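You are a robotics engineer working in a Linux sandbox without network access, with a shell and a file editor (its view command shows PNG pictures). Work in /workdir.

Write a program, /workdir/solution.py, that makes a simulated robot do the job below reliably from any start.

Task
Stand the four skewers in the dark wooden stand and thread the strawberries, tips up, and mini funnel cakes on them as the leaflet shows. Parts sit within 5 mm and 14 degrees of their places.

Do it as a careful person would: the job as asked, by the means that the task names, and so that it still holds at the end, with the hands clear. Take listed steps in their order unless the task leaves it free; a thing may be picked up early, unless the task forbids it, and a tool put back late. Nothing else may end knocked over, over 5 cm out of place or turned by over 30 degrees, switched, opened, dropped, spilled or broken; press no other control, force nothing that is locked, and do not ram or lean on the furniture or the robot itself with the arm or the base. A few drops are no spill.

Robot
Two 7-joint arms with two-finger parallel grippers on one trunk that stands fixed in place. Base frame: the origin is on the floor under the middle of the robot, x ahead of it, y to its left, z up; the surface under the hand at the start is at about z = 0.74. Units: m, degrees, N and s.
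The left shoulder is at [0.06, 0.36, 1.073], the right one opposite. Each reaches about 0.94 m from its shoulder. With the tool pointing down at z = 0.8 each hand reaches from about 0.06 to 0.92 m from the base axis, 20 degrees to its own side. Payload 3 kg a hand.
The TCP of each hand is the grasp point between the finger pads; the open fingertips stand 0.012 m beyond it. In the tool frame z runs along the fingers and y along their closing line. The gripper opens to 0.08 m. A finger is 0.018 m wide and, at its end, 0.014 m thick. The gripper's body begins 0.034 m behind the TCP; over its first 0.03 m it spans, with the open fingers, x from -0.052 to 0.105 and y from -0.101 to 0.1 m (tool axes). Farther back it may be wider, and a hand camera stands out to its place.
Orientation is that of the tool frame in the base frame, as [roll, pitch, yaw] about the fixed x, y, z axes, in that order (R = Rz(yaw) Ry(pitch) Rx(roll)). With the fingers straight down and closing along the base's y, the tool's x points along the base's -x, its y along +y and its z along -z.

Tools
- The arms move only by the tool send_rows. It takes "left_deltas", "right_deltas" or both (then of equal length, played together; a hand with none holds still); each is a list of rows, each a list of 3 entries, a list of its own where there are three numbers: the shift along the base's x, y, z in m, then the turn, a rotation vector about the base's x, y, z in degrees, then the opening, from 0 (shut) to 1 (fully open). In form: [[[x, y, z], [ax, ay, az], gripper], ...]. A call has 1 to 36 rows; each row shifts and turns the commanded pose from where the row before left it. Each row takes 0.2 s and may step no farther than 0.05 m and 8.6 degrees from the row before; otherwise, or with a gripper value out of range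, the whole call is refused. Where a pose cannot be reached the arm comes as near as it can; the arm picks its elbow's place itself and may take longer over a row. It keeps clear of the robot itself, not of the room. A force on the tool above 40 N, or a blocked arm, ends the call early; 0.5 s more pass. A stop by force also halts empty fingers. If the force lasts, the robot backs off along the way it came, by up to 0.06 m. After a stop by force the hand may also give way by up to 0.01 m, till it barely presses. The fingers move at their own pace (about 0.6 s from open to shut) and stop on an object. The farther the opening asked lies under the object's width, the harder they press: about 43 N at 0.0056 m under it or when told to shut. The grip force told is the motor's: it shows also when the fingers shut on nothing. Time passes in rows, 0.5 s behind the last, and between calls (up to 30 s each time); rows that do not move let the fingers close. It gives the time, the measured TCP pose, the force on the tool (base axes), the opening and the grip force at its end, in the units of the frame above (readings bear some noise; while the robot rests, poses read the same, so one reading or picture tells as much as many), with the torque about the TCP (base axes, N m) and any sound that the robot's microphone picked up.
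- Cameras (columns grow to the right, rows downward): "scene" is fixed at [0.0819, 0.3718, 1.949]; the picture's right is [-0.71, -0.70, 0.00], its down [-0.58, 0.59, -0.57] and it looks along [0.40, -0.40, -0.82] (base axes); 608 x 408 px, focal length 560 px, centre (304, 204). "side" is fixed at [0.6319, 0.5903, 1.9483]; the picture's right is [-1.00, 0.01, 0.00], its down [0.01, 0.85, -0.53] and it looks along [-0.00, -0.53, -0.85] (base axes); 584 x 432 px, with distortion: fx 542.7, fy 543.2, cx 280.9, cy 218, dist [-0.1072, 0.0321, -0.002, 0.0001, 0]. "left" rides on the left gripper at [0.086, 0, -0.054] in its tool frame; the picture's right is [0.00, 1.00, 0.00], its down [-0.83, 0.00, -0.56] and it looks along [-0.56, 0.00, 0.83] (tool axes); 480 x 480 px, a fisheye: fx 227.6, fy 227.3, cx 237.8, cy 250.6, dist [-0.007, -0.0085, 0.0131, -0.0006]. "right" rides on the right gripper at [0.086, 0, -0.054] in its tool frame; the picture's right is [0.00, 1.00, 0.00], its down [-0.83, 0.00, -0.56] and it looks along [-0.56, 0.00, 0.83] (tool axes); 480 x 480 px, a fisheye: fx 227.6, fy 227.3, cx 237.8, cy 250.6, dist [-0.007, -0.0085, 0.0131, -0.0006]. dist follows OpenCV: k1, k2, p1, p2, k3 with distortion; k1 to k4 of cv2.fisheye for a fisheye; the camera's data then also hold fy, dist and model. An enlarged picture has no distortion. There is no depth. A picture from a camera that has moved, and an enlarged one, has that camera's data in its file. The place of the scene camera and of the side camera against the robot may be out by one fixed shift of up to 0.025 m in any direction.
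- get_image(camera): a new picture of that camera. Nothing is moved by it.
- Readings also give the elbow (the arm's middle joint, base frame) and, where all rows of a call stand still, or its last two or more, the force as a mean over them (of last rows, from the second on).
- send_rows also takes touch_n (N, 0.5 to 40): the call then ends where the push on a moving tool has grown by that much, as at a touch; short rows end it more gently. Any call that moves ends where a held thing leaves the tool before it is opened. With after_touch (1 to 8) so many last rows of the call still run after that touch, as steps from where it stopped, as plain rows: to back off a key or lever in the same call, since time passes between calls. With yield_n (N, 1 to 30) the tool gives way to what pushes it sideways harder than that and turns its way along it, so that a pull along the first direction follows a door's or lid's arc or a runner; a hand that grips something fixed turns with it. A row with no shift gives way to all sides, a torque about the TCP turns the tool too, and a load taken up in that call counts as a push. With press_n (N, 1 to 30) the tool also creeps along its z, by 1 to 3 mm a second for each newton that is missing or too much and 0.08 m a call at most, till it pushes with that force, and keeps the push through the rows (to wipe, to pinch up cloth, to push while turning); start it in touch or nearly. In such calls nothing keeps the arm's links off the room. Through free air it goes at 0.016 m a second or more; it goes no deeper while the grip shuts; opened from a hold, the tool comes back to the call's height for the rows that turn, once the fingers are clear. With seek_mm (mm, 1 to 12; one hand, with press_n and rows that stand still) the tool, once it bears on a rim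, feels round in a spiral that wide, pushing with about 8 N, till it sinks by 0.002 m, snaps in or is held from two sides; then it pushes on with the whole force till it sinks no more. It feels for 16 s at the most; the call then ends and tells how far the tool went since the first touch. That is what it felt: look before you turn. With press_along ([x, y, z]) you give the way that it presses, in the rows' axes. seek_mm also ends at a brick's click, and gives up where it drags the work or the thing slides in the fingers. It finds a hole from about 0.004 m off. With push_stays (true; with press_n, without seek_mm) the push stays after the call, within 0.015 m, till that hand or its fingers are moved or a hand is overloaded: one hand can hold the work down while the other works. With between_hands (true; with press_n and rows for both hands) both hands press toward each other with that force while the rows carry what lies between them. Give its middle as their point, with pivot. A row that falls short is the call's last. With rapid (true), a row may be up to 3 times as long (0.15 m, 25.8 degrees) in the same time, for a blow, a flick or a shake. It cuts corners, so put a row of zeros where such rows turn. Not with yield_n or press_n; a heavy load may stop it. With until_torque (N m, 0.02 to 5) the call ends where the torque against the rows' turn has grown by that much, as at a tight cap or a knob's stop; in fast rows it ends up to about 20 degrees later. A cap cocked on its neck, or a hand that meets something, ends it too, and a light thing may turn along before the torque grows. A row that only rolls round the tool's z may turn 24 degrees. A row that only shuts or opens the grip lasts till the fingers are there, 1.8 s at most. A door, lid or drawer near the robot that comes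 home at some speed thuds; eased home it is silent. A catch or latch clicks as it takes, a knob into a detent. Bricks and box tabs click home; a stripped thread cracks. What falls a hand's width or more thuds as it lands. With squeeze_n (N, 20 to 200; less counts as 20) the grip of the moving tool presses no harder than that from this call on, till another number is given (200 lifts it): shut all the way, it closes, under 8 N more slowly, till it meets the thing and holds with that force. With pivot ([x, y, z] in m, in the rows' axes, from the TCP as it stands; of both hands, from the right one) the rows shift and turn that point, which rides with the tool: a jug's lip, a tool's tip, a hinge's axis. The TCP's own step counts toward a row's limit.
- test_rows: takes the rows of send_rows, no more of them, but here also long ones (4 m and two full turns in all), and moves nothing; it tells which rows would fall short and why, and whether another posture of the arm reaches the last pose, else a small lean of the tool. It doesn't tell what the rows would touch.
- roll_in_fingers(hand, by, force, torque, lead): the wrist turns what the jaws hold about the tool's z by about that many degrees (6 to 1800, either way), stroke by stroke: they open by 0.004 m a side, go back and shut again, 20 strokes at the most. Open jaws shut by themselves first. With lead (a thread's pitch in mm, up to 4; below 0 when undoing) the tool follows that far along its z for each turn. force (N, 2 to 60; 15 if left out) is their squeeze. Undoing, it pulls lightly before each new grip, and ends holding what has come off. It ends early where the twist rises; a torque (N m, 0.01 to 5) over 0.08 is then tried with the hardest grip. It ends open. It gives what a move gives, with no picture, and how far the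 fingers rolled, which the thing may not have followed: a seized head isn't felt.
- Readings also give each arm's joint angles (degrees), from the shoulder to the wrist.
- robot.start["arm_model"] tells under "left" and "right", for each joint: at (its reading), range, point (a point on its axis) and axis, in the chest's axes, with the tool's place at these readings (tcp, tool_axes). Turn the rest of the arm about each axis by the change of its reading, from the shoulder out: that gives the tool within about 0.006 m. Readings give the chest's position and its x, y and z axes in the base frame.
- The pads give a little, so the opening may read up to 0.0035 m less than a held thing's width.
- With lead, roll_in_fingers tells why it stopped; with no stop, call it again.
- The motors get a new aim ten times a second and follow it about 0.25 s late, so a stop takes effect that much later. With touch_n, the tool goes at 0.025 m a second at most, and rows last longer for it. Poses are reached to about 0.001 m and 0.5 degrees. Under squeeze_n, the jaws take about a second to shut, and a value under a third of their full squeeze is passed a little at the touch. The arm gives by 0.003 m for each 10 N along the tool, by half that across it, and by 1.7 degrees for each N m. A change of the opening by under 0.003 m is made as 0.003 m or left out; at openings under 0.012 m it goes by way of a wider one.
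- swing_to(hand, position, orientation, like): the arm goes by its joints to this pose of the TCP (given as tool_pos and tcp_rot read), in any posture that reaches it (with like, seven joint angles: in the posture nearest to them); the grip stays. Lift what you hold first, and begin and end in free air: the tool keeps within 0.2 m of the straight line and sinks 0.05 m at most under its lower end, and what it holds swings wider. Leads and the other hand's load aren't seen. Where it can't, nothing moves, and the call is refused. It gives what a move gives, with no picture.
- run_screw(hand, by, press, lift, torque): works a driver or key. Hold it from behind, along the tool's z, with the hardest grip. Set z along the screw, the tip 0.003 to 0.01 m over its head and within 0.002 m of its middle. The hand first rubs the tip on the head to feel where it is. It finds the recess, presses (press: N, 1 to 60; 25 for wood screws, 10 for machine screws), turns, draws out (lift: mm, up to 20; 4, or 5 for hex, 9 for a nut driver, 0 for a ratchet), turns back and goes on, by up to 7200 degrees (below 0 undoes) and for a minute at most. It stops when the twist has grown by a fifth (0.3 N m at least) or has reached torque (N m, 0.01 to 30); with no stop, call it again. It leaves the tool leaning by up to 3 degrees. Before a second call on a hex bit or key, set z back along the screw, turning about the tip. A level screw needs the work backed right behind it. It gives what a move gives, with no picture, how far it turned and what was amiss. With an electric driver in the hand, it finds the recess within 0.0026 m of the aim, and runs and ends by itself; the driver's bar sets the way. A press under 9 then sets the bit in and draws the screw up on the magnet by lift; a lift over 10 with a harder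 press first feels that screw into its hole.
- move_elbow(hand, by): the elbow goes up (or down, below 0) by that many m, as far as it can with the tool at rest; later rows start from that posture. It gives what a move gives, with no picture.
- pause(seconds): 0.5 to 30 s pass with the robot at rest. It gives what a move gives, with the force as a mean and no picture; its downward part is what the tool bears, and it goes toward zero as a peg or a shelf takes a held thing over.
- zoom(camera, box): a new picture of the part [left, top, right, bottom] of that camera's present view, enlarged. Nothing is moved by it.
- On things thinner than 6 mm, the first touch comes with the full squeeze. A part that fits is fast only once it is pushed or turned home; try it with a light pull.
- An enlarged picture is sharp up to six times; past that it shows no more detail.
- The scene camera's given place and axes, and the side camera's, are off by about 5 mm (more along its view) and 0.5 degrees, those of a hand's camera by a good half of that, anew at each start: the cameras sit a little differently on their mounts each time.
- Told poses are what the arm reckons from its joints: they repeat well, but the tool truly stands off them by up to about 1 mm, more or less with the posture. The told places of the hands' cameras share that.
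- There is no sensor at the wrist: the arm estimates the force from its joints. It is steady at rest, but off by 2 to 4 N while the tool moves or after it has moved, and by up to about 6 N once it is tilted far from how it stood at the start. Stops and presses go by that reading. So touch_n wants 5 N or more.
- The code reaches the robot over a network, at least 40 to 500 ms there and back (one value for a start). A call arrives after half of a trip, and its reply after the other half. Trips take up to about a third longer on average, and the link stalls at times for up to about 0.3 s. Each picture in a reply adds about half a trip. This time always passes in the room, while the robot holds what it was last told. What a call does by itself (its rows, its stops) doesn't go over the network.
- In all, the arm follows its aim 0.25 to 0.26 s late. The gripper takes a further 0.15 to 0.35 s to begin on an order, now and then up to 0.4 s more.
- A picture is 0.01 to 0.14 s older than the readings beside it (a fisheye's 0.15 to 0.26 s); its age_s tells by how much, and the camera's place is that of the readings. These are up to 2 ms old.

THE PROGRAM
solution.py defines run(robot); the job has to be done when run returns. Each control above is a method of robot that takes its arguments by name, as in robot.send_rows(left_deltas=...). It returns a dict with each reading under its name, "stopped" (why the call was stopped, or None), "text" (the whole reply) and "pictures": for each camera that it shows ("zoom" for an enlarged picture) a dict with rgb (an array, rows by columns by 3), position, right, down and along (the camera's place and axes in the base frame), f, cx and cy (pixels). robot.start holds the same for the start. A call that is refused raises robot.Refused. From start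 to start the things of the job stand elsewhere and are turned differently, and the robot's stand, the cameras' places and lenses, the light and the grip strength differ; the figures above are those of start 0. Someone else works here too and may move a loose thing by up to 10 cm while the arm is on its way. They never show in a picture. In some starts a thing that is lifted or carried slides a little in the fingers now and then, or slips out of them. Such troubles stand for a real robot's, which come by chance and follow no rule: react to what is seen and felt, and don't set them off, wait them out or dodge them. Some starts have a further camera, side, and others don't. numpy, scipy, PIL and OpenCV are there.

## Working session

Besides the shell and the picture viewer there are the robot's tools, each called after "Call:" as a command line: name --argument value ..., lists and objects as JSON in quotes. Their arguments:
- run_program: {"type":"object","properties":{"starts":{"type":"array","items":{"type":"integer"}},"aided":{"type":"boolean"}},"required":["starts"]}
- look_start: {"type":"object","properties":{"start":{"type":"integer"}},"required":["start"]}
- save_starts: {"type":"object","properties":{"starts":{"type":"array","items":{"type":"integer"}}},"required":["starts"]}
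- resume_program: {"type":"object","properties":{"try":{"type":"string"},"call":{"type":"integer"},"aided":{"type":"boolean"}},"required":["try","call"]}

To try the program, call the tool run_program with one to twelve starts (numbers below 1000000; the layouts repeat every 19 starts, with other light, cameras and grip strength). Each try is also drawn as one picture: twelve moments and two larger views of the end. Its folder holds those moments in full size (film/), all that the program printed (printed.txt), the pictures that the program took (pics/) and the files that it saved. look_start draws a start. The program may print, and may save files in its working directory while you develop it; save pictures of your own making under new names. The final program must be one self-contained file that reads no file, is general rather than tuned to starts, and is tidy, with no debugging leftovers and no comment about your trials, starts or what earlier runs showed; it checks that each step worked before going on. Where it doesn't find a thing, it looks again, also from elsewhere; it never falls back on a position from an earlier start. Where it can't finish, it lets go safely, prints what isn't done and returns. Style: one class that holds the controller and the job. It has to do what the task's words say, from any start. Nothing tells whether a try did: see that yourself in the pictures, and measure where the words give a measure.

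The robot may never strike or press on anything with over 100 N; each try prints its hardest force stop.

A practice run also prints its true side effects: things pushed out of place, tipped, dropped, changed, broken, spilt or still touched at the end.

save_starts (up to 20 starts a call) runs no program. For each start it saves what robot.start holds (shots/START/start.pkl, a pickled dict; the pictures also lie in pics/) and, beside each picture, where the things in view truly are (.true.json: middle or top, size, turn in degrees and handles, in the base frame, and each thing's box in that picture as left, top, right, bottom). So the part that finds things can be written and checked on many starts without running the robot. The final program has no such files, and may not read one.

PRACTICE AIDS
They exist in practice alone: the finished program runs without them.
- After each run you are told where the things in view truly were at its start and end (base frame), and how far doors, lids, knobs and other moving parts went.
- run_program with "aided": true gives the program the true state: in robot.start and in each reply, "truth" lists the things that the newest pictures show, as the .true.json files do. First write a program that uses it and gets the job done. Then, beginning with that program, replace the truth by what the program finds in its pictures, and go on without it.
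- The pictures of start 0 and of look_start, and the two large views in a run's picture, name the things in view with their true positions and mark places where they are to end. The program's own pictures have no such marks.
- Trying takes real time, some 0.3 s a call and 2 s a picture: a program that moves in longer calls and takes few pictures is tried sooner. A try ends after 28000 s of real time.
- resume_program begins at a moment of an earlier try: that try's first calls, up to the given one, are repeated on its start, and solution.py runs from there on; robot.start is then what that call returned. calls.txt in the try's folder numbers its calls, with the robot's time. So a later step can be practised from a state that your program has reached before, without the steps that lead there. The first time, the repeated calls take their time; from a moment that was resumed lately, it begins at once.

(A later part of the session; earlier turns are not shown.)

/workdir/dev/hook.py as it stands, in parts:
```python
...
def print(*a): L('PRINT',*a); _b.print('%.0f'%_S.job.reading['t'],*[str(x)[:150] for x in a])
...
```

```bash
cd /workdir; cat > dev/exp.py <<'E'
import sys,glob,re
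for kind in ('berry','cake'):
  for f in sorted(glob.glob(f'/workdir/runs/{sys.argv[1]}*/log.txt')):
    last=''
    for l in open(f):
        if 'EXP tilt' in l: last=l.split()[3]
        elif 'EXP '+kind in l: print(kind[0],last,' | '.join(l.strip().split(kind)[1].split(' | ')[-4:]))
        elif kind=='cake' and ('EXP' in l and 'EXP berry' not in l or 'MOVEFAIL' in l): print(l[:900])
E
python3 dev/exp.py 014
```

```text
b 0 37.0>37.2:0.7,0.8,0.9,0.7 lift 11 F 0.8 | 36.3>36.7:1.3,1.5,1.4,2.3 lift 12 F 2.3 | 35.5>35.3:5.3,5.9,5.5,5.4 lift 12 F 6.0 | 34.4 KICK 32.7 31.8
b 0  38.0>38.0:0.0,0.0,0.0,0.1 | 37.0>37.2:0.6,0.7,0.6,0.3 lift 12 F 0.8 | 36.3>36.7:1.2,1.8,2.3,2.4 lift 12 F 1.9 | 35.5 KICK 30.6 19.7
b 0  38.4>38.4:0.0,0.1,0.0,0.1 | 37.4>37.4:1.0,0.5,0.1,0.4 lift 12 F 1.0 | 36.5>35.3:5.3,4.5,4.7,5.6 lift 12 F 5.0 | 34.4 KICK 34.4 40.6
b 0 37.2>37.2:0.1,0.0,0.0,0.1 | 36.3>36.3:0.6,0.7,0.3,0.6 lift 12 F 0.4 | 35.3>34.6:5.6,5.6,5.2,5.3 lift 12 F 4.8 | 33.4 KICK 30.0 27.0
b 0 37.2>37.2:0.1,0.1,0.0,0.1 | 36.3>36.5:0.6,0.7,0.3,0.8 lift 12 F 0.8 | 35.3>34.6:5.0,5.9,5.7,5.2 lift 12 F 6.0 | 33.6 KICK 29.5 23.1
b 16  38.8>38.8:0.2,0.0,0.1,0.1 | 37.8>38.0:1.0,1.1,0.7,0.8 lift 12 F 0.4 | 37.0>37.2:1.4,1.9,1.8,1.5 lift 12 F 1.8 | 36.3 KICK 31.5 20.9
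b 0  38.0>38.1:0.0,0.2,0.0,0.0 | 36.9>35.9:5.1,4.8,5.1,4.9 lift 12 F 5.0 | 34.9 KICK 33.0 34.4
b 0  38.0>38.1:0.1,0.1,0.1,0.1 | 36.9>37.2:0.6,0.5,0.5,0.9 lift 12 F 0.9 | 36.3>36.5:1.5,1.3,1.6,2.1 lift 11 F 1.7 | 35.6 KICK 29.5 16.8
b 0 37.8>37.8:0.0,0.1,0.1,0.1 | 36.9>37.0:0.1,0.0,0.1,0.0 | 35.8>34.5:5.6,4.9,5.0,5.0 lift 12 F 5.3 | 33.6 KICK 28.6 21.1
b 28 35.6>35.4:0.1,0.1,0.1,0.1 | 34.5>34.5:0.8,0.6,0.4,0.5 lift 12 F 1.2 | 33.6>32.6:5.2,5.5,5.4,5.5 lift 12 F 5.7 | 31.6 KICK 31.0 39.5
b 30  38.0>38.3:0.2,0.2,0.4,0.8 lift 12 F 0.6 | 37.1>36.1:5.7,4.8,5.5,6.0 lift 12 F 5.6 | 34.9>35.4:8.0,8.0,8.3,7.9 KICK
b 0 34.3>34.3:0.1,0.0,0.0,0.0 | 33.4>33.4:0.1,0.1,0.5,0.7 lift 12 F 0.1 | 32.3>31.5:6.0,5.5,5.3,5.8 lift 11 F 5.7 | 30.5 KICK 25.7 21.5
b 0 35.7>36.3:1.8,2.1,1.9,2.2 lift 12 F 2.6 | 35.4>36.2:2.6,2.5,2.8,2.1 lift 12 F 3.1 | 35.2>36.2:2.9,2.8,2.6,2.8 lift 12 F 2.9 | 35.0>36.0:2.6,2.9,2.4,3.3 lift 12 F 2.9
b 0 35.2>36.0:2.5,3.0,2.7,2.0 lift 12 F 2.3 | 35.0>35.8:2.4,2.7,3.1,2.2 lift 12 F 3.0 | 34.9>35.8:2.7,3.0,2.9,3.0 lift 12 F 2.9 | 34.9>35.8:2.8,2.7,2.8,2.5 lift 12 F 2.8
b 0 35.0>35.5:1.8,2.0,1.8,1.2 lift 12 F 1.8 | 34.6>35.4:2.7,2.5,2.6,1.9 lift 12 F 2.6 | 34.4>35.2:2.7,3.0,3.0,2.8 lift 12 F 2.4 | 34.2>35.0:2.4,2.5,2.4,3.1 lift 12 F 2.5
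b 0 35.7>36.5:2.0,2.4,2.0,1.6 lift 12 F 1.7 | 35.4>36.3:2.6,2.6,2.6,2.4 lift 12 F 2.8 | 35.4>36.2:2.9,2.2,2.6,3.2 lift 12 F 2.5 | 35.2>36.2:2.5,3.0,2.9,3.4 lift 12 F 3.2
b 0 35.7>36.2:1.2,2.0,1.5,1.8 lift 12 F 1.9 | 35.2>36.0:2.4,2.2,2.9,2.2 lift 12 F 2.9 | 35.0>35.8:2.8,2.5,3.0,2.8 lift 12 F 1.8 | 34.9>35.8:2.9,2.7,2.4,3.0 lift 12 F 3.1
b 108 36.2>37.0:2.8,2.2,2.6,2.4 lift 12 F 2.0 | 35.8>36.8:3.2,2.7,2.1,2.9 lift 12 F 2.9 | 35.8>36.6:2.9,3.0,3.1,2.9 lift 12 F 2.7 | 35.7>36.6:2.8,2.3,3.4,3.1 lift 12 F 3.0
b 0 34.7>35.8:3.2,3.7,3.1,2.7 lift 12 F 3.3 | 34.7>35.5:3.3,3.2,4.1,2.8 lift 12 F 3.3 | 34.7>35.5:2.7,3.4,4.2,3.8 lift 12 F 3.2 | 34.4>35.5:3.6,3.4,3.8,3.7 lift 12 F 3.8
b 0 35.4>36.2:3.8,3.4,3.7,3.5 lift 12 F 3.2 | 35.0>36.2:3.5,3.9,4.1,3.4 lift 12 F 3.0 | 35.0>35.8:3.7,2.6,3.4,3.6 lift 11 F 2.8 | 34.7>35.8:3.6,3.6,3.4,3.6 lift 12 F 3.5
b 0 34.7>35.8:3.8,4.0,3.7,4.1 lift 12 F 3.7 | 34.7>35.8:3.6,4.0,3.5,3.4 lift 12 F 4.0 | 34.7>35.8:4.1,3.3,4.0,4.2 lift 12 F 3.6 | 34.7>35.8:3.4,4.1,4.2,3.8 lift 12 F 3.7
b 0 35.4>36.2:3.4,3.3,3.5,4.0 lift 12 F 3.6 | 35.4>36.2:3.4,3.6,3.3,3.9 lift 12 F 3.5 | 35.4>36.2:3.9,4.2,3.9,3.8 lift 12 F 3.5 | 35.4>36.2:3.0,3.6,3.4,3.4 lift 12 F 3.3
b 0 35.4>36.2:3.2,3.3,3.0,3.3 lift 12 F 2.9 | 35.4>36.2:3.5,3.7,3.1,3.2 lift 12 F 3.5 | 35.0>36.2:3.1,3.7,4.0,3.7 lift 12 F 3.5 | 35.0>36.2:3.2,3.1,3.7,4.0 lift 12 F 3.6
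b 108 35.4>36.2:2.9,3.5,3.4,3.3 lift 12 F 4.0 | 35.4>36.2:3.7,3.7,3.6,3.2 lift 11 F 3.5 | 35.0>36.2:3.6,3.4,4.0,3.2 lift 12 F 3.1 | 35.0>36.2:3.3,3.7,4.1,3.2 lift 12 F 3.5
c 0 50.9>49.0:1.5,1.8,1.5,1.8 lift 11 F 2.3 | 48.1>48.3:0.1,2.3,2.2,2.0 lift 12 F 1.9 | 47.3>46.4:1.8,1.4,1.5,1.6 lift 12 F 1.7 | 45.4 KICK 38.8 12.8
c 0 50.9>50.7:2.5,1.4,1.7,1.7 lift 12 F 1.2 | 49.8>48.5:1.4,2.2,1.9,1.7 lift 12 F 1.6 | 47.5>46.7:2.6,2.2,1.8,2.6 lift 12 F 2.3 | 44.8 KICK 38.8 15.4
c 0 48.8>47.7:4.8,4.4,4.4,4.1 lift 10 F 3.9 | 46.7>46.7:4.1,5.3,3.6,5.2 lift 11 F 4.1 | 46.0>46.9:1.8,4.4,4.5,5.0 lift 11 F 3.9 | 46.0>45.4:4.2,5.7,4.6,4.0 lift 11 F 4.1
c 0 49.2>48.1:1.7,1.4,1.7,1.8 lift 12 F 1.0 | 47.3>46.2:2.9,3.5,3.0,3.2 lift 12 F 2.6 | 45.8>44.8:3.5,3.6,3.9,3.9 lift 12 F 3.8 | 36.5 KICK 38.2 13.6
c 0 50.5>50.5:0.5,0.3,0.0,0.3 lift 12 F 0.3 | 49.6>50.0:0.0,0.9,1.3,0.1 lift 0 F 0.0 | 50.1>50.3:0.6,0.3,0.7,0.4 lift 12 F 0.2 | 49.2>48.1:4.1,3.2,3.8,4.7 lift 10 F 4.0
 330.3 EXP the cake has moved

c 0 49.9>48.8:1.8,1.7,1.5,1.7 lift 12 F 1.5 | 47.9>47.5:0.8,2.8,2.3,3.0 lift 12 F 3.1 | 46.2>46.2:3.5,3.5,4.1,4.1 lift 12 F 4.0 | 44.6 KICK 38.5 16.1
c 0 49.9>48.6:1.8,2.3,1.7,1.8 lift 12 F 1.9 | 47.7>47.3:3.1,2.8,3.0,3.0 lift 12 F 3.0 | 46.6>46.2:4.5,4.2,4.0,4.7 lift 12 F 4.2 | 45.5>45.3:5.0,5.2,5.4,4.4 lift 12 F 4.5
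c 19 51.7>51.7:0.0,0.1,0.1,0.1 | 50.8>50.8:0.9,1.4,0.2,0.9 lift 12 F 0.3 | 49.9>49.9:0.7,0.5,0.1,1.0 lift 11 F 0.8 | 49.0 KICK 41.8 10.5
c 21 51.0>50.8:1.2,0.8,0.6,0.7 lift 12 F 0.9 | 49.9>49.1:1.7,2.2,1.1,1.3 lift 13 F 1.4 | 47.9>47.1:3.5,2.9,3.1,2.9 lift 12 F 3.6 | 46.4 KICK 39.4 13.3
c 0 50.1>48.6:2.4,2.3,1.3,1.7 lift 12 F 1.8 | 47.7>47.3:2.7,2.5,2.7,2.9 lift 12 F 2.2 | 46.6>46.2:3.6,3.8,3.7,4.1 lift 12 F 3.8 | 38.9 KICK 40.5 13.3
c 0 49.6>50.2:1.6,2.2,1.9,1.8 lift 12 F 2.0 | 49.3>49.9:1.5,2.3,2.3,1.9 lift 12 F 2.2 | 49.0>49.6:1.9,1.8,1.9,1.9 lift 12 F 1.6 | 48.6>49.3:2.0,2.4,1.7,1.9 lift 11 F 2.4
c 0 49.6>49.9:1.5,1.4,1.1,1.2 lift 12 F 1.8 | 49.0>49.4:1.4,1.2,1.4,0.9 lift 11 F 1.1 | 48.5>49.0:1.1,1.8,2.0,1.3 lift 11 F 1.6 | 47.8>48.2:2.2,2.2,2.0,1.7 lift 12 F 2.3
c 0 50.1>50.6:2.5,1.9,2.0,1.5 lift 12 F 1.9 | 49.6>50.2:1.7,1.5,1.6,1.8 lift 12 F 1.7 | 49.1>49.9:1.6,1.9,2.0,2.5 lift 12 F 1.5 | 49.0>49.6:1.2,1.7,1.5,1.7 lift 11 F 1.9
c 0 50.1>50.6:1.4,1.5,2.0,2.0 lift 12 F 1.1 | 49.6>50.1:1.4,1.0,1.8,1.7 lift 11 F 1.5 | 49.1>49.8:1.5,1.8,1.8,1.5 lift 11 F 1.8 | 48.6>49.3:1.7,0.9,1.8,1.4 lift 11 F 1.9
c 0 49.8>50.2:0.9,1.5,2.0,1.4 lift 12 F 1.8 | 49.4>49.9:1.6,1.8,1.8,2.0 lift 12 F 2.2 | 49.0>49.6:2.1,1.8,2.0,2.4 lift 12 F 2.1 | 48.6>49.3:1.9,1.9,2.3,1.6 lift 11 F 2.1
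c 0 50.9>50.9:0.1,0.2,0.0,0.0 | 49.9>50.6:1.8,2.0,2.2,1.6 lift 12 F 1.6 | 49.4>47.8:2.2,1.9,1.6,1.9 lift 11 F 1.4 | 46.9 KICK 41.3 12.1
c 0 49.1>49.6:3.0,2.6,2.4,2.7 lift 11 F 2.5 | 48.5>49.0:2.6,2.3,2.1,2.2 lift 10 F 3.5 | 48.2>49.0:2.6,2.9,2.5,2.9 lift 11 F 3.9 | 48.2>48.6:2.0,2.7,1.5,0.5 lift 10 F 3.6
c 11 50.7>50.9:0.1,0.0,0.0,0.1 | 49.8>49.9:0.8,1.0,1.4,1.1 lift 12 F 0.6 | 49.1>49.6:1.0,0.9,1.4,2.0 lift 11 F 1.0 | 48.5>49.3:2.3,2.8,3.0,3.3 lift 11 F 3.0
c 0 49.1>49.6:1.9,2.1,2.4,1.8 lift 11 F 1.9 | 48.5>49.3:2.2,2.3,2.5,1.7 lift 11 F 2.0 | 48.2>48.6:2.7,1.9,2.7,1.6 lift 12 F 1.9 | 47.8>48.3:1.8,2.1,1.4,2.1 lift 11 F 1.6
c 0 50.1>50.6:1.8,2.0,2.0,1.9 lift 11 F 1.7 | 49.8>50.2:1.9,2.4,2.2,1.9 lift 12 F 2.1 | 49.1>49.6:2.0,1.9,2.3,2.0 lift 12 F 1.8 | 48.5 KICK 47.4 33.6
c 0 49.8>50.2:1.6,1.2,1.8,1.4 lift 12 F 1.7 | 49.1>49.0:1.8,2.6,1.4,1.5 lift 12 F 1.6 | 48.2>48.6:1.8,1.5,1.4,1.9 lift 12 F 4.0 | 47.5>48.0:2.2,2.0,1.4,1.8 lift 12 F 2.0
```

```bash
cd /workdir && ls && cat mk.sh && wc -l src/* && cat src/a_head.py
```

```text
__pycache__
dev
mk.sh
pics
runs
shots
solution.py
src
start0
tmp
#!/bin/bash
cd /workdir; cat src/*.py > solution.py; [ "$1" = final ] || cat dev/hook.py $1 >> solution.py; python3 -m py_compile solution.py
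  259 src/a_head.py
  117 src/b_find.py
  116 src/b_plan.py
  513 src/c_job.py
 1005 total
"""Stand four skewers in their stand and thread strawberries and funnel cakes on them.

Lengths are in metres and angles in degrees unless a name or comment says otherwise.
"""
from types import SimpleNamespace as Record

import cv2
import numpy as np
from scipy.ndimage import gaussian_filter1d, uniform_filter1d
from scipy.spatial.transform import Rotation

MM = 0.001
UP = np.array([0.0, 0.0, 1.0])

# The leaflet: what goes on the four skewers, lowest layer first.
LAYERS = (("berry", "cake", "cake", "berry"),
          ("cake", "berry", "berry", "cake"),
          ("berry", "cake", "cake", "berry"))

# Heights of the work place and sizes of the parts.
TABLE, BOARD, HOLDER, STAND = 0.740, 0.752, 0.776, 0.786
HOLE_PITCH = 0.075
FOOT, COLLAR_TOP = 0.024, 0.036
LENGTH = {"berry": 0.034, "cake": 0.016, "skewer": 0.132}
# Each part is made of convex bodies of revolution: (height, radius) in mm.
SHAPE = {
    "berry": [[(0, 16.3), (5, 18), (9, 18.3), (14, 17.6), (20, 16.1), (26, 13.4), (34, 8.7)]],
    "cake": [[(0, 20.5), (2, 23.5), (5, 25), (8, 25.2), (12, 24.6), (16, 19)]],
    "skewer": [[(36, 3), (120, 3), (132, 1.2)], [(24, 13.5), (36, 13.5)]],
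    "hole": [[(0, 3.2)]],
}

# Where the fingers take a part (height on its axis), and how wide they come to it.
GRASP_HEIGHTS = {"berry": (0.0138, 0.016, 0.018), "cake": (0.0138, 0.016, 0.018), "skewer": (0.108, 0.07)}
OPEN_WIDTH = {"berry": 0.05, "cake": 0.064, "skewer": 0.028}
# Soft food is felt for with ever narrower openings: the first one, the step and the last one.
FEEL = {"berry": (0.0388, 0.00035, 0.032), "cake": (0.054, 0.0006, 0.047)}
SOFT_GRIP = 1.1

# The arms: shoulder, middle of the wrist's roll, resting place, and where the survey pictures are taken.
ARMS = {"right": ((0.06, -0.36, 1.073), 45, (0.42, -0.44, 1.05), (-0.5, -0.3, -0.1)),
        "left": ((0.06, 0.36, 1.073), -45, (0.38, 0.55, 1.05), (0.4, 0.2, 0.0))}
FULL_WIDTH = 0.08
DOWN = np.diag([-1.0, 1.0, -1.0])
# The hand without its fingers, as cross-sections (z, x from, x to, y from, y to), with the air each piece needs.
HAND = (([(-0.034, -0.024, 0.024, -0.102, 0.102), (-0.05, -0.032, 0.032, -0.102, 0.102),
          (-0.1, -0.032, 0.032, -0.102, 0.102)], 0.004),
        ([(-0.04, -0.052, -0.02, -0.022, 0.022), (-0.1, -0.052, -0.02, -0.022, 0.022)], 0.005),
        ([(-0.038, 0.066, 0.105, -0.022, 0.022), (-0.06, 0.03, 0.105, -0.022, 0.022),
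          (-0.1, 0.03, 0.105, -0.022, 0.022)], 0.005),
        ([(-0.1, -0.05, 0.05, -0.05, 0.05), (-0.27, -0.09, 0.09, -0.09, 0.09)], 0.01))
# Sideways margins round obstacles, and what it costs a plan to have no more than that.
MARGINS, MARGIN_COSTS = (0.002, 0.004, 0.008, 0.014, 0.022), np.array([np.inf, 6.0, 2.5, 1.0, 0.3, 0.0])

# The hand camera's nominal mount and the middle of an open finger pad, in the tool frame.
MOUNT_AT = np.array([0.0862, 0.0, -0.0545])
MOUNT_AXES = np.array([[0, 1, 0], [-0.82688, 0, -0.56237], [-0.56237, 0, 0.82688]]).T
PAD_MIDDLE = np.array([-0.0016, 0.046, 0.0035])

# The grid of the maps seen from above.
CELL = 0.002
GRID = np.dstack(np.meshgrid(np.arange(0.34, 0.96, CELL), np.arange(-0.8, 0.68, CELL), indexing="ij"))


def unit(v):
    v = np.asarray(v, float)
    return v / (np.linalg.norm(v, axis=-1, keepdims=True) + 1e-12)


def turn(vector):
    return Rotation.from_rotvec(vector, degrees=True).as_matrix()


def angle(a, b):
    return np.degrees(np.arccos(np.clip(unit(a) @ unit(b), -1, 1)))


def frame(axis):
    """Axes whose third is the given one."""
    x = unit(np.cross([0, 1, 0] if abs(axis[1]) < 0.9 else UP, axis))
    return np.array([x, np.cross(axis, x), axis]).T


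def lathe(profile, n=40):
    a = np.linspace(0, 2 * np.pi, n, endpoint=False)
    return np.vstack([np.c_[r * np.cos(a), r * np.sin(a), np.full(n, h)] for h, r in profile]) * MM


def part(kind, at, axis=UP, girth=1.0):
    """A part with the middle of its lower end at `at`; girth scales its radius."""
    return Record(kind=kind, at=np.array(at, float), axis=unit(axis), girth=girth, match=0.0)


def along(thing, height):
    return thing.at + thing.axis * height


def middle(thing):
    return along(thing, LENGTH.get(thing.kind, 0) / 2)


def bodies(thing, shape=None):
    scale = [thing.girth, thing.girth, 1]
    return [thing.at + lathe(p) * scale @ frame(thing.axis).T for p in shape or SHAPE[thing.kind]]


def fingers(width):
    """The tips and shanks of both fingers, in the form of HAND."""
    tip, shank = ((0.012, 0, 0.015), (-0.006, 0, 0.015)), ((-0.005, 0.006, 0.015), (-0.034, 0, 0.04))
    return [([(z, -0.0095, 0.0095, side * (width / 2 + inner), side * (width / 2 + outer))
              for z, inner, outer in rows], air) for side in (-1, 1) for rows, air in ((tip, 0.0012), (shank, 0.003))]


def corners(sections):
    return np.array([(x, y, s[0]) for s in sections for x in s[1:3] for y in s[3:5]])


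def project(view, points):
    d = (points - view.at) @ view.axes
    return d[..., :2] / np.maximum(d[..., 2:], 1e-3) * view.f + view.centre


def rays(view, pixels):
    d = (np.asarray(pixels) - view.centre) / view.f
    return np.concatenate([d, np.ones(d.shape[:-1] + (1,))], axis=-1) @ view.axes.T


def sample(image, pixels, outside=0):
    p = np.asarray(pixels, np.float32)
    return cv2.remap(image, p[..., 0], p[..., 1], cv2.INTER_LINEAR, borderValue=(outside,) * 4)


def blur(image, sigma):
    return cv2.GaussianBlur(image.astype(np.float32), (0, 0), sigma)


def disc(radius):
    n = int(round(radius))
    return cv2.getStructuringElement(cv2.MORPH_ELLIPSE, (2 * n + 1, 2 * n + 1))


def hide(mask, view, points, margin=0):
    """Clear what a convex body covers in a view's mask."""
    hull = cv2.convexHull(np.clip(project(view, points), -5000, 5000).round().astype(np.int32))
    cv2.fillConvexPoly(mask, hull, 0)
    if margin:
        cv2.polylines(mask, [hull], True, 0, 2 * margin)


def make_view(picture, shift, offset, white, width):
    """A hand camera's enlarged picture: brightness, redness, yellowness, true place and free pixels."""
    log = np.log(blur(picture["rgb"], 0.7) + 5)
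    image = np.dstack([np.log(np.exp(log).mean(2)), -np.diff(log, axis=2) - white]).astype(np.float32)
    axes = Rotation.from_matrix(np.array([picture["right"], picture["down"], picture["along"]]).T).as_matrix()
    tool = axes @ MOUNT_AXES.T
    told = np.array(picture["position"]) - shift
    view = Record(image=image, rgb=picture["rgb"], at=told + tool @ offset, axes=axes, f=picture["f"],
                  centre=np.array([picture["cx"], picture["cy"]]) - 0.5, tcp=told - tool @ MOUNT_AT, tool=tool,
                  free=np.ones(image.shape[:2], np.uint8))
    for sections, _ in fingers(width) + [(HAND[0][0][:2], 0)]:
        hide(view.free, view, view.tcp + corners(sections) @ tool.T, 1 + int(view.f / 200))
    return view


def outline(view, points, count):
    """Evenly spaced points of a convex body's outline: in space, in the picture, and their normals there."""
    pixels = project(view, points)
    i = cv2.convexHull(pixels.astype(np.float32), returnPoints=False)[:, 0]
    j = np.roll(i, -1)
    side = pixels[j] - pixels[i]
    length = np.linalg.norm(side, axis=1)
    start = np.r_[0, np.cumsum(length)]
    wanted = (np.arange(count) + 0.5) / count * start[-1]
    k = np.searchsorted(start, wanted) - 1
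    space = points[i[k]] + ((wanted - start[k]) / length[k])[:, None] * (points[j[k]] - points[i[k]])
    at = project(view, space)
    normal = unit(side[k][:, ::-1] * [1, -1])
    normal *= np.sign(((at - pixels[i].mean(0)) * normal).sum(1))[:, None]
    return space, at, normal


def find_edges(view, at, normal, scale, reach, kind):
    """How far outside the given outline points (mm) the part's edge lies, and how clear it is (0 to 1)."""
    step, pad = 0.15, 16
    n = int(reach / step) + pad
    s = np.arange(-n, n + 1) * step
    across = normal[:, ::-1] * [1, -1]
    spread = (-1.5, -0.75, 0, 0.75, 1.5) if kind == "skewer" else (-0.4, 0, 0.4)
    line = np.mean([sample(view.image, at[:, None] + (normal[:, None] * s[:, None] + across[:, None] * d)
                           * scale[:, None, None]) for d in spread], axis=0)
    line[..., 1] = np.minimum(line[..., 1], 0.85)
    sigma = max(1.0, 0.7 / (scale.mean() * step))
    fall = -gaussian_filter1d(line, sigma, axis=1, order=1) * sigma * 2.5

    def beyond(values):
        return np.roll(uniform_filter1d(values, 10, axis=1), -9, axis=1)

    if kind == "hole":
        clear = -fall[..., 0] / 0.3
    elif kind == "berry":
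        clear = fall[..., 1] * np.clip((0.85 - beyond(line[..., 1])) / 0.3, 0.1, 1) / 0.15
    elif kind == "cake":
        size = np.linalg.norm(fall, axis=2)
        warm = np.clip(np.roll(beyond(line[..., 2]), 18, axis=1) / 0.3, 0, 1)
        clear = np.minimum(size, 0.25) * np.clip(1 - beyond(size) / (size + 1e-3), 0, 1) * warm / 0.12
    else:
        clear = np.linalg.norm(fall, axis=2) / 0.06
    clear, s = np.maximum(clear[:, pad:-pad], 0), s[pad:-pad]
    liked = np.sqrt(clear) * np.exp(-0.5 * (s / reach) ** 2)
    liked[:, 1:-1] *= (clear[:, 1:-1] >= clear[:, 2:]) & (clear[:, 1:-1] >= clear[:, :-2])
    k, row = liked[:, 1:-1].argmax(1) + 1, np.arange(len(at))
    a, b, c = clear[row, k - 1], clear[row, k], clear[row, k + 1]
    offset = s[k] + step * np.clip(0.5 * (a - c) / np.minimum(a - 2 * b + c, -1e-9), -0.5, 0.5)
    return offset, np.minimum(b, 1) * (liked[row, k] > 0)


def fit(guess, views, reaches=(5, 3, 2, 1.5, 1), shift=10.0, lean=30.0, girth=0.02, shape=None, pivot=None):
    """Fit a part's outlines to the edges in the views.

    shift (mm, one value or one a base axis), lean (about the point `pivot` up its axis) and girth tell how
    far the guess may be out. The result's match is the share of the outline that lies on edges.
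    """
    kind = guess.kind
    pivot = LENGTH.get(kind, 0) / 2 if pivot is None else pivot
    noise = {"cake": 0.7, "berry": 0.5}.get(kind, 0.2)
    prior = np.r_[np.ones(3) / shift, 1 / lean, 1 / lean, 1 / girth] ** 2
    thing, moved = part(kind, guess.at, guess.axis, guess.girth), np.zeros(6)
    for reach in reaches:
        centre, tilts = along(thing, pivot), frame(thing.axis)[:, :2]
        solids, rows, offsets, clear = bodies(thing, shape), [], [], []
        for view in views:
            for k, solid in enumerate(solids):
                free = view.free.copy()
                for other in solids[:k]:
                    hide(free, view, other, 3)
                space, at, normal = outline(view, solid, 24 if kind == "hole" else 60)
                seen = sample(free, at[None])[0] > 0
                if seen.any():
                    space, at, normal = space[seen], at[seen], normal[seen]
                    scale = view.f / ((space - view.at) @ view.axes[:, 2]) * MM
                    offset, weight = find_edges(view, at, normal, scale, reach, kind)
                    out = np.c_[normal, -((at - view.centre) * normal).sum(1) / view.f] @ view.axes.T
                    arm = (space - centre) / MM
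                    radial = arm - np.outer(arm @ thing.axis, thing.axis)
                    rows.append(np.c_[out, np.radians(np.cross(arm, out) @ tilts), (radial * out).sum(1)])
                    offsets.append(offset)
                    clear.append(weight)
        if not rows:
            return thing
        rows, offsets, clear = np.vstack(rows), np.concatenate(offsets), np.concatenate(clear)
        change = np.zeros(6)
        for slack in np.geomspace(max(reach, noise), max(reach / 4, noise), 5):
            weight = 0.15 * clear / (1 + ((offsets - rows @ change) / slack) ** 2) ** 2 / noise ** 2
            change = np.linalg.solve(rows.T * weight @ rows + np.diag(prior), rows.T * weight @ offsets - prior * moved)
        moved += change
        axis = turn(tilts @ change[3:5]) @ thing.axis
        thing = part(kind, centre + change[:3] * MM - axis * pivot, axis, thing.girth * (1 + change[5]))
        thing.match = np.mean(clear * np.exp(-0.5 * ((offsets - rows @ change) / (1.3 * noise)) ** 2))
    return thing
```

```bash
cd /workdir && cat src/b_find.py src/b_plan.py
```

```text
def camera_offset(views):
    """Where a hand camera truly sits against its nominal mount, from the open pads; None if they aren't clear."""
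    view, grey = views[0], blur(np.max([v.rgb.max(2) for v in views], axis=0), 0.8)
    sights = []
    for side in (-1, 1):
        u, v = project(view, view.tcp + view.tool @ (PAD_MIDDLE * [1, side, 1])).astype(int)
        left, top = max(u - 60, 0), max(v - 65, 0)
        crop = grey[top:v + 65, left:u + 60]
        dark, light = np.percentile(crop, [8, 40])
        mask = cv2.morphologyEx(np.uint8(crop < 0.6 * dark + 0.4 * light), cv2.MORPH_OPEN, np.ones((5, 5)))
        count, _, stats, centres = cv2.connectedComponentsWithStats(mask)
        if count < 2:
            return None
        k = 1 + stats[1:, cv2.CC_STAT_AREA].argmax()
        sights.append(rays(view, centres[k] + [left, top]) @ view.tool)
    depth = 2 * PAD_MIDDLE[1] / (sights[1][1] - sights[0][1])
    offset = PAD_MIDDLE * [1, 0, 1] - depth * np.mean(sights, axis=0) - MOUNT_AT
    level = depth * np.linalg.norm((sights[1] - sights[0])[[0, 2]])
    return offset if level < 0.0015 and np.linalg.norm(offset) < 0.016 else None


def overhead(views, z, grid=GRID):
    """Brightness, redness, yellowness and roughness on a level plane, mostly from the steepest view of each cell."""
    points = np.dstack([grid, np.full(grid.shape[:2], z)])
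    total, weights = 0, 1e-9
    for view in views:
        pixels = project(view, points)
        bright = view.image[..., 0]
        size = 0.002 * view.f / (view.at[2] - z)
        rough = np.abs(blur(bright, 0.3 * size) - blur(bright, 1.3 * size))
        weight = sample(view.free, pixels) * unit(view.at - points)[..., 2] ** 16
        total = total + sample(blur(np.dstack([view.image, rough]), 0.3 * size), pixels) * weight[..., None]
        weights = weights + weight
    return (total / weights[..., None]).astype(np.float32)


def ring_mean(image, inner, outer, sector=None):
    """The mean of a map over a ring round each cell, or over one of the ring's eight sectors."""
    n = int(outer / CELL) + 1
    x, y = np.mgrid[-n:n + 1, -n:n + 1] * CELL
    radius = np.hypot(x, y)
    kernel = np.clip((outer - radius) / CELL + 0.5, 0, 1) * np.clip((radius - inner) / CELL + 0.5, 0, 1)
    if sector is not None:
        kernel *= np.maximum(np.cos(np.arctan2(y, x) - sector * np.pi / 4) - 0.8, 0)
    return cv2.filter2D(image.astype(np.float32), -1, kernel / kernel.sum())


def peaks(score, least, apart):
    """The places of a map's peaks, best first."""
    score, found = score.copy(), []
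    while score.max() > least and len(found) < 16:
        place = GRID[np.unravel_index(score.argmax(), score.shape)]
        found.append((place, score.max()))
        score[np.linalg.norm(GRID - place, axis=2) < apart] = 0
    return found


def likeness(kind, views):
    """A map of how much each place looks like the middle of a berry, a cake or a standing skewer's collar."""
    if kind == "skewer":
        top = overhead(views, HOLDER + COLLAR_TOP - FOOT)
        pale = top[..., 0] - 1.5 * top[..., 2]
        steps = np.sort([ring_mean(pale, 0.008, 0.012, k) - ring_mean(pale, 0.015, 0.019, k) for k in range(8)], 0)
        wood = ring_mean((top[..., 2] > 0.25) & (top[..., 1] < 0.6), 0, 0.012) > 0.9
        return 3 * steps[1:4].mean(0) * wood
    top = overhead(views, BOARD + (0.012 if kind == "berry" else 0.009))
    red, yellow, rough = top[..., 1], top[..., 2], top[..., 3]
    if kind == "berry":
        cloth = (red > 0.25) & (red < 1.2) & (yellow < 0.25)
        return ring_mean(np.clip((red - 0.6) / 0.6, 0, 1), 0, 0.018) - ring_mean(cloth, 0.026, 0.036)
    crust = np.clip((rough - 0.015) / 0.04, 0, 1) * (yellow > 0.4) * (red < 0.8)
    crust *= np.clip((red - np.median(red[yellow > 0.4]) + 0.02) / 0.1, 0.2, 1)
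    filled = np.sort([ring_mean(crust, 0.008, 0.024, k) for k in range(8)], 0)
    return filled[:4].mean(0) * (1 - ring_mean(crust, 0.029, 0.035))


def find_board(views):
    """The board's middle, its half sizes and its axes (depth, length); None if it isn't seen."""
    wood = np.uint8(overhead(views, BOARD)[..., 2] > 0.3)
    count, labels, stats, _ = cv2.connectedComponentsWithStats(cv2.morphologyEx(wood, cv2.MORPH_OPEN, disc(1)))
    if count < 2 or stats[1:, cv2.CC_STAT_AREA].max() * CELL ** 2 < 0.08:
        return None
    cells = GRID[labels == 1 + stats[1:, cv2.CC_STAT_AREA].argmax()]
    ways = [turn([0, 0, yaw])[:2, :2] for yaw in np.arange(-20, 20, 0.25)]
    axes = min(ways, key=lambda w: np.ptp(np.percentile(cells[::5] @ w[:, 0], [1.5, 98.5])))
    local, limits = cells @ axes, np.zeros((2, 2))
    for k in (0, 1):
        strips = np.round(local[:, 1 - k] / 0.01)
        ends = np.array([[local[strips == s, k].min(), local[strips == s, k].max()] for s in np.unique(strips)])
        for side in (0, 1):
            end = ends[:, side]
            end = end[np.abs(end - (end.max() if side else end.min())) < 0.08]
            votes = np.abs(end[:, None] - end) < 0.003
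            limits[k, side] = np.median(end[votes[votes.sum(1).argmax()]])
    return Record(middle=axes @ limits.mean(1), half=np.diff(limits)[:, 0] / 2 + CELL / 2, axes=axes)


def outside(box, points):
    """How far points lie outside a box seen from above; below zero inside it."""
    return (np.abs((points[..., :2] - box.middle) @ box.axes) - box.half).max(-1)


def find_holes(views, board):
    """Four dark spots in a row on dark wood, from the robot's left to its right; None if there are none."""
    top = overhead(views, STAND)
    dark = (ring_mean(top[..., 0], 0.005, 0.009) - ring_mean(top[..., 0], 0, 0.0025)) * (outside(board, GRID) < 0)
    dark = cv2.dilate(np.clip(dark, 0, 0.3) * (ring_mean(top[..., 2] < 0.4, 0, 0.02) > 0.8), disc(1))
    best, holes = 0.08, None
    for yaw in np.arange(-15, 15.1, 1.0):
        steps = np.outer([1.5, 0.5, -0.5, -1.5], turn([0, 0, yaw])[:2, 1]) * HOLE_PITCH
        shifted = np.sort([np.roll(dark, -np.round(s / CELL).astype(int), (0, 1)) for s in steps], axis=0)
        score = blur(0.6 * shifted[0] + 0.4 * shifted.mean(0), 0.7)
        if score.max() > best:
            best, holes = score.max(), GRID[np.unravel_index(score.argmax(), score.shape)] + steps
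    return None if holes is None else np.c_[holes, np.full(4, STAND)]


def shell(width):
    """Points on the surface of the hand with its fingers so far apart, and the air that each needs below it."""
    points, airs = [], []
    for sections, air in fingers(width) + list(HAND):
        pitch = max(0.004, 1.5 * air)
        table = np.array(sections[::-1])
        levels = np.linspace(table[0, 0], table[-1, 0], 2 + int(np.ptp(table[:, 0]) / pitch))
        for z in levels:
            x0, x1, y0, y1 = (np.interp(z, table[:, 0], table[:, k]) for k in range(1, 5))
            face = np.dstack(np.meshgrid(np.linspace(x0, x1, 2 + int((x1 - x0) / pitch)),
                                         np.linspace(y0, y1, 2 + int(abs(y1 - y0) / pitch)), z))
            rim = np.ones(face.shape[:2], bool)
            rim[1:-1, 1:-1] = z == levels[-1]
            points.append(face[rim])
            airs.append(np.full(rim.sum(), air))
    return np.vstack(points).astype(np.float32), np.concatenate(airs).astype(np.float32)


def cells(points):
    index = np.round((points[..., :2] - GRID[0, 0]) / CELL).astype(int)
    return np.clip(index[..., 0], 0, GRID.shape[0] - 1), np.clip(index[..., 1], 0, GRID.shape[1] - 1)


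def raise_to(heights, thing):
    """Enter a part in a height map."""
    for solid, profile in zip(bodies(thing), SHAPE[thing.kind]):
        rings = solid.reshape(len(profile), -1, 3)
        for pair in zip(rings, rings[1:]):
            points, covered = np.vstack(pair), np.zeros(heights.shape, np.uint8)
            cv2.fillConvexPoly(covered, cv2.convexHull(np.int32(np.transpose(cells(points)[::-1]))), 1)
            np.maximum(heights, covered * np.float32(points[:, 2].max()), out=heights)


def room_costs(widened, places, axes, width):
    """What each pose of the hand costs for its nearness to things; infinite where it touches them."""
    points, air = shell(width)
    levels = np.zeros(len(places), int)
    for first in range(0, len(places), 100):
        some = slice(first, first + 100)
        world = points @ np.float32(axes[some]).transpose(0, 2, 1) + np.float32(places[some])[:, None]
        below = cells(world)
        levels[some] = sum((world[..., 2] - air > heights[below]).all(1) for heights in widened)
    return MARGIN_COSTS[levels]


def lean_to(start, end):
    """The shortest turn from one direction to another, as a rotation vector."""
    return unit(np.cross(start, end) + [0, 1e-9, 0]) * angle(start, end)


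def tool_axes(yaw, pitch=0.0):
    """The tool with a level closing line; a positive pitch raises its camera's side."""
    return turn([0, 0, yaw]) @ DOWN @ turn([0, pitch, 0])


def lean_and_yaw(hand, place, axes):
    """How the tool leans, its yaw counted within the wrist's range, and how far that is from the range's middle."""
    lean = lean_to(-UP, axes[:, 2])
    level = turn(-lean) @ axes @ DOWN
    easy = np.degrees(np.arctan2(*(place - hand.shoulder)[1::-1])) + hand.easy_roll
    strain = (np.degrees(np.arctan2(level[1, 0], level[0, 0])) - easy + 180) % 360 - 180
    return lean, easy + strain, abs(strain)


def spare_reach(hand, place, pointing=-UP):
    """How much farther the arm could stretch with the tool at this place."""
    flange = place - 0.207 * pointing - hand.shoulder
    ahead = flange @ pointing
    return 0.719 - np.hypot(ahead, np.sqrt(np.maximum((flange ** 2).sum(-1) - ahead ** 2, 0)) - 0.088)


def arm_cost(hand, place, axes, steepest=52):
    """What a pose, with the way up from it, costs the arm; infinite where it can't be had."""
    lean, _, strain = lean_and_yaw(hand, place, axes)
    tilt = np.linalg.norm(lean)
    spare = min(spare_reach(hand, p, axes[:, 2]) for p in (place, np.r_[place[:2], 0.99]))
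    if tilt > steepest or strain > 148 - 0.3 * tilt or spare < 0.012:
        return np.inf
    return 0.015 * tilt + 1.2 * (strain / 148) ** 4 + 60 * max(0.03 - spare, 0)


def between(hand, start, end, step):
    """Poses in even steps from one pose to another, the wrist rolling within its range."""
    (lean0, yaw0, _), (lean1, yaw1, _) = lean_and_yaw(hand, *start), lean_and_yaw(hand, *end)
    turning = abs(yaw1 - yaw0) + np.linalg.norm(lean1 - lean0)
    count = int(max(np.linalg.norm(end[0] - start[0]) / step, turning / min(8, 250 * step + 1))) + 1
    return [(start[0] + s * (end[0] - start[0]), turn(lean0 + s * (lean1 - lean0)) @ tool_axes(yaw0 + s * (yaw1 - yaw0)))
            for s in np.arange(1, count + 1) / count]


def into_tool(thing, place, axes):
    return part(thing.kind, (thing.at - place) @ axes, thing.axis @ axes, thing.girth)


def out_of_tool(held, place, axes):
    return part(held.kind, place + axes @ held.at, axes @ held.axis, held.girth)


def pitch_of(held):
    """The tool's pitch at which a held part stands upright."""
    return np.degrees(np.arctan2(held.axis[0], -held.axis[2]))


def ranked(options, widened, width):
    """The options whose hand poses are free, cheapest first."""
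    options = [o for o in options if np.isfinite(o.cost)]
    if options:
        places, axes = np.array([o.place for o in options]), np.array([o.axes for o in options])
        nearness = np.maximum(room_costs(widened, places, axes, width),
                              room_costs(widened, places - 0.025 * axes[:, :, 2] * np.array(
                                  [o.slanted for o in options])[:, None] + 0.003 * UP, axes, width))
        for option, cost in zip(options, nearness):
            option.cost += cost
    return sorted((o for o in options if np.isfinite(o.cost)), key=lambda o: o.cost)
```

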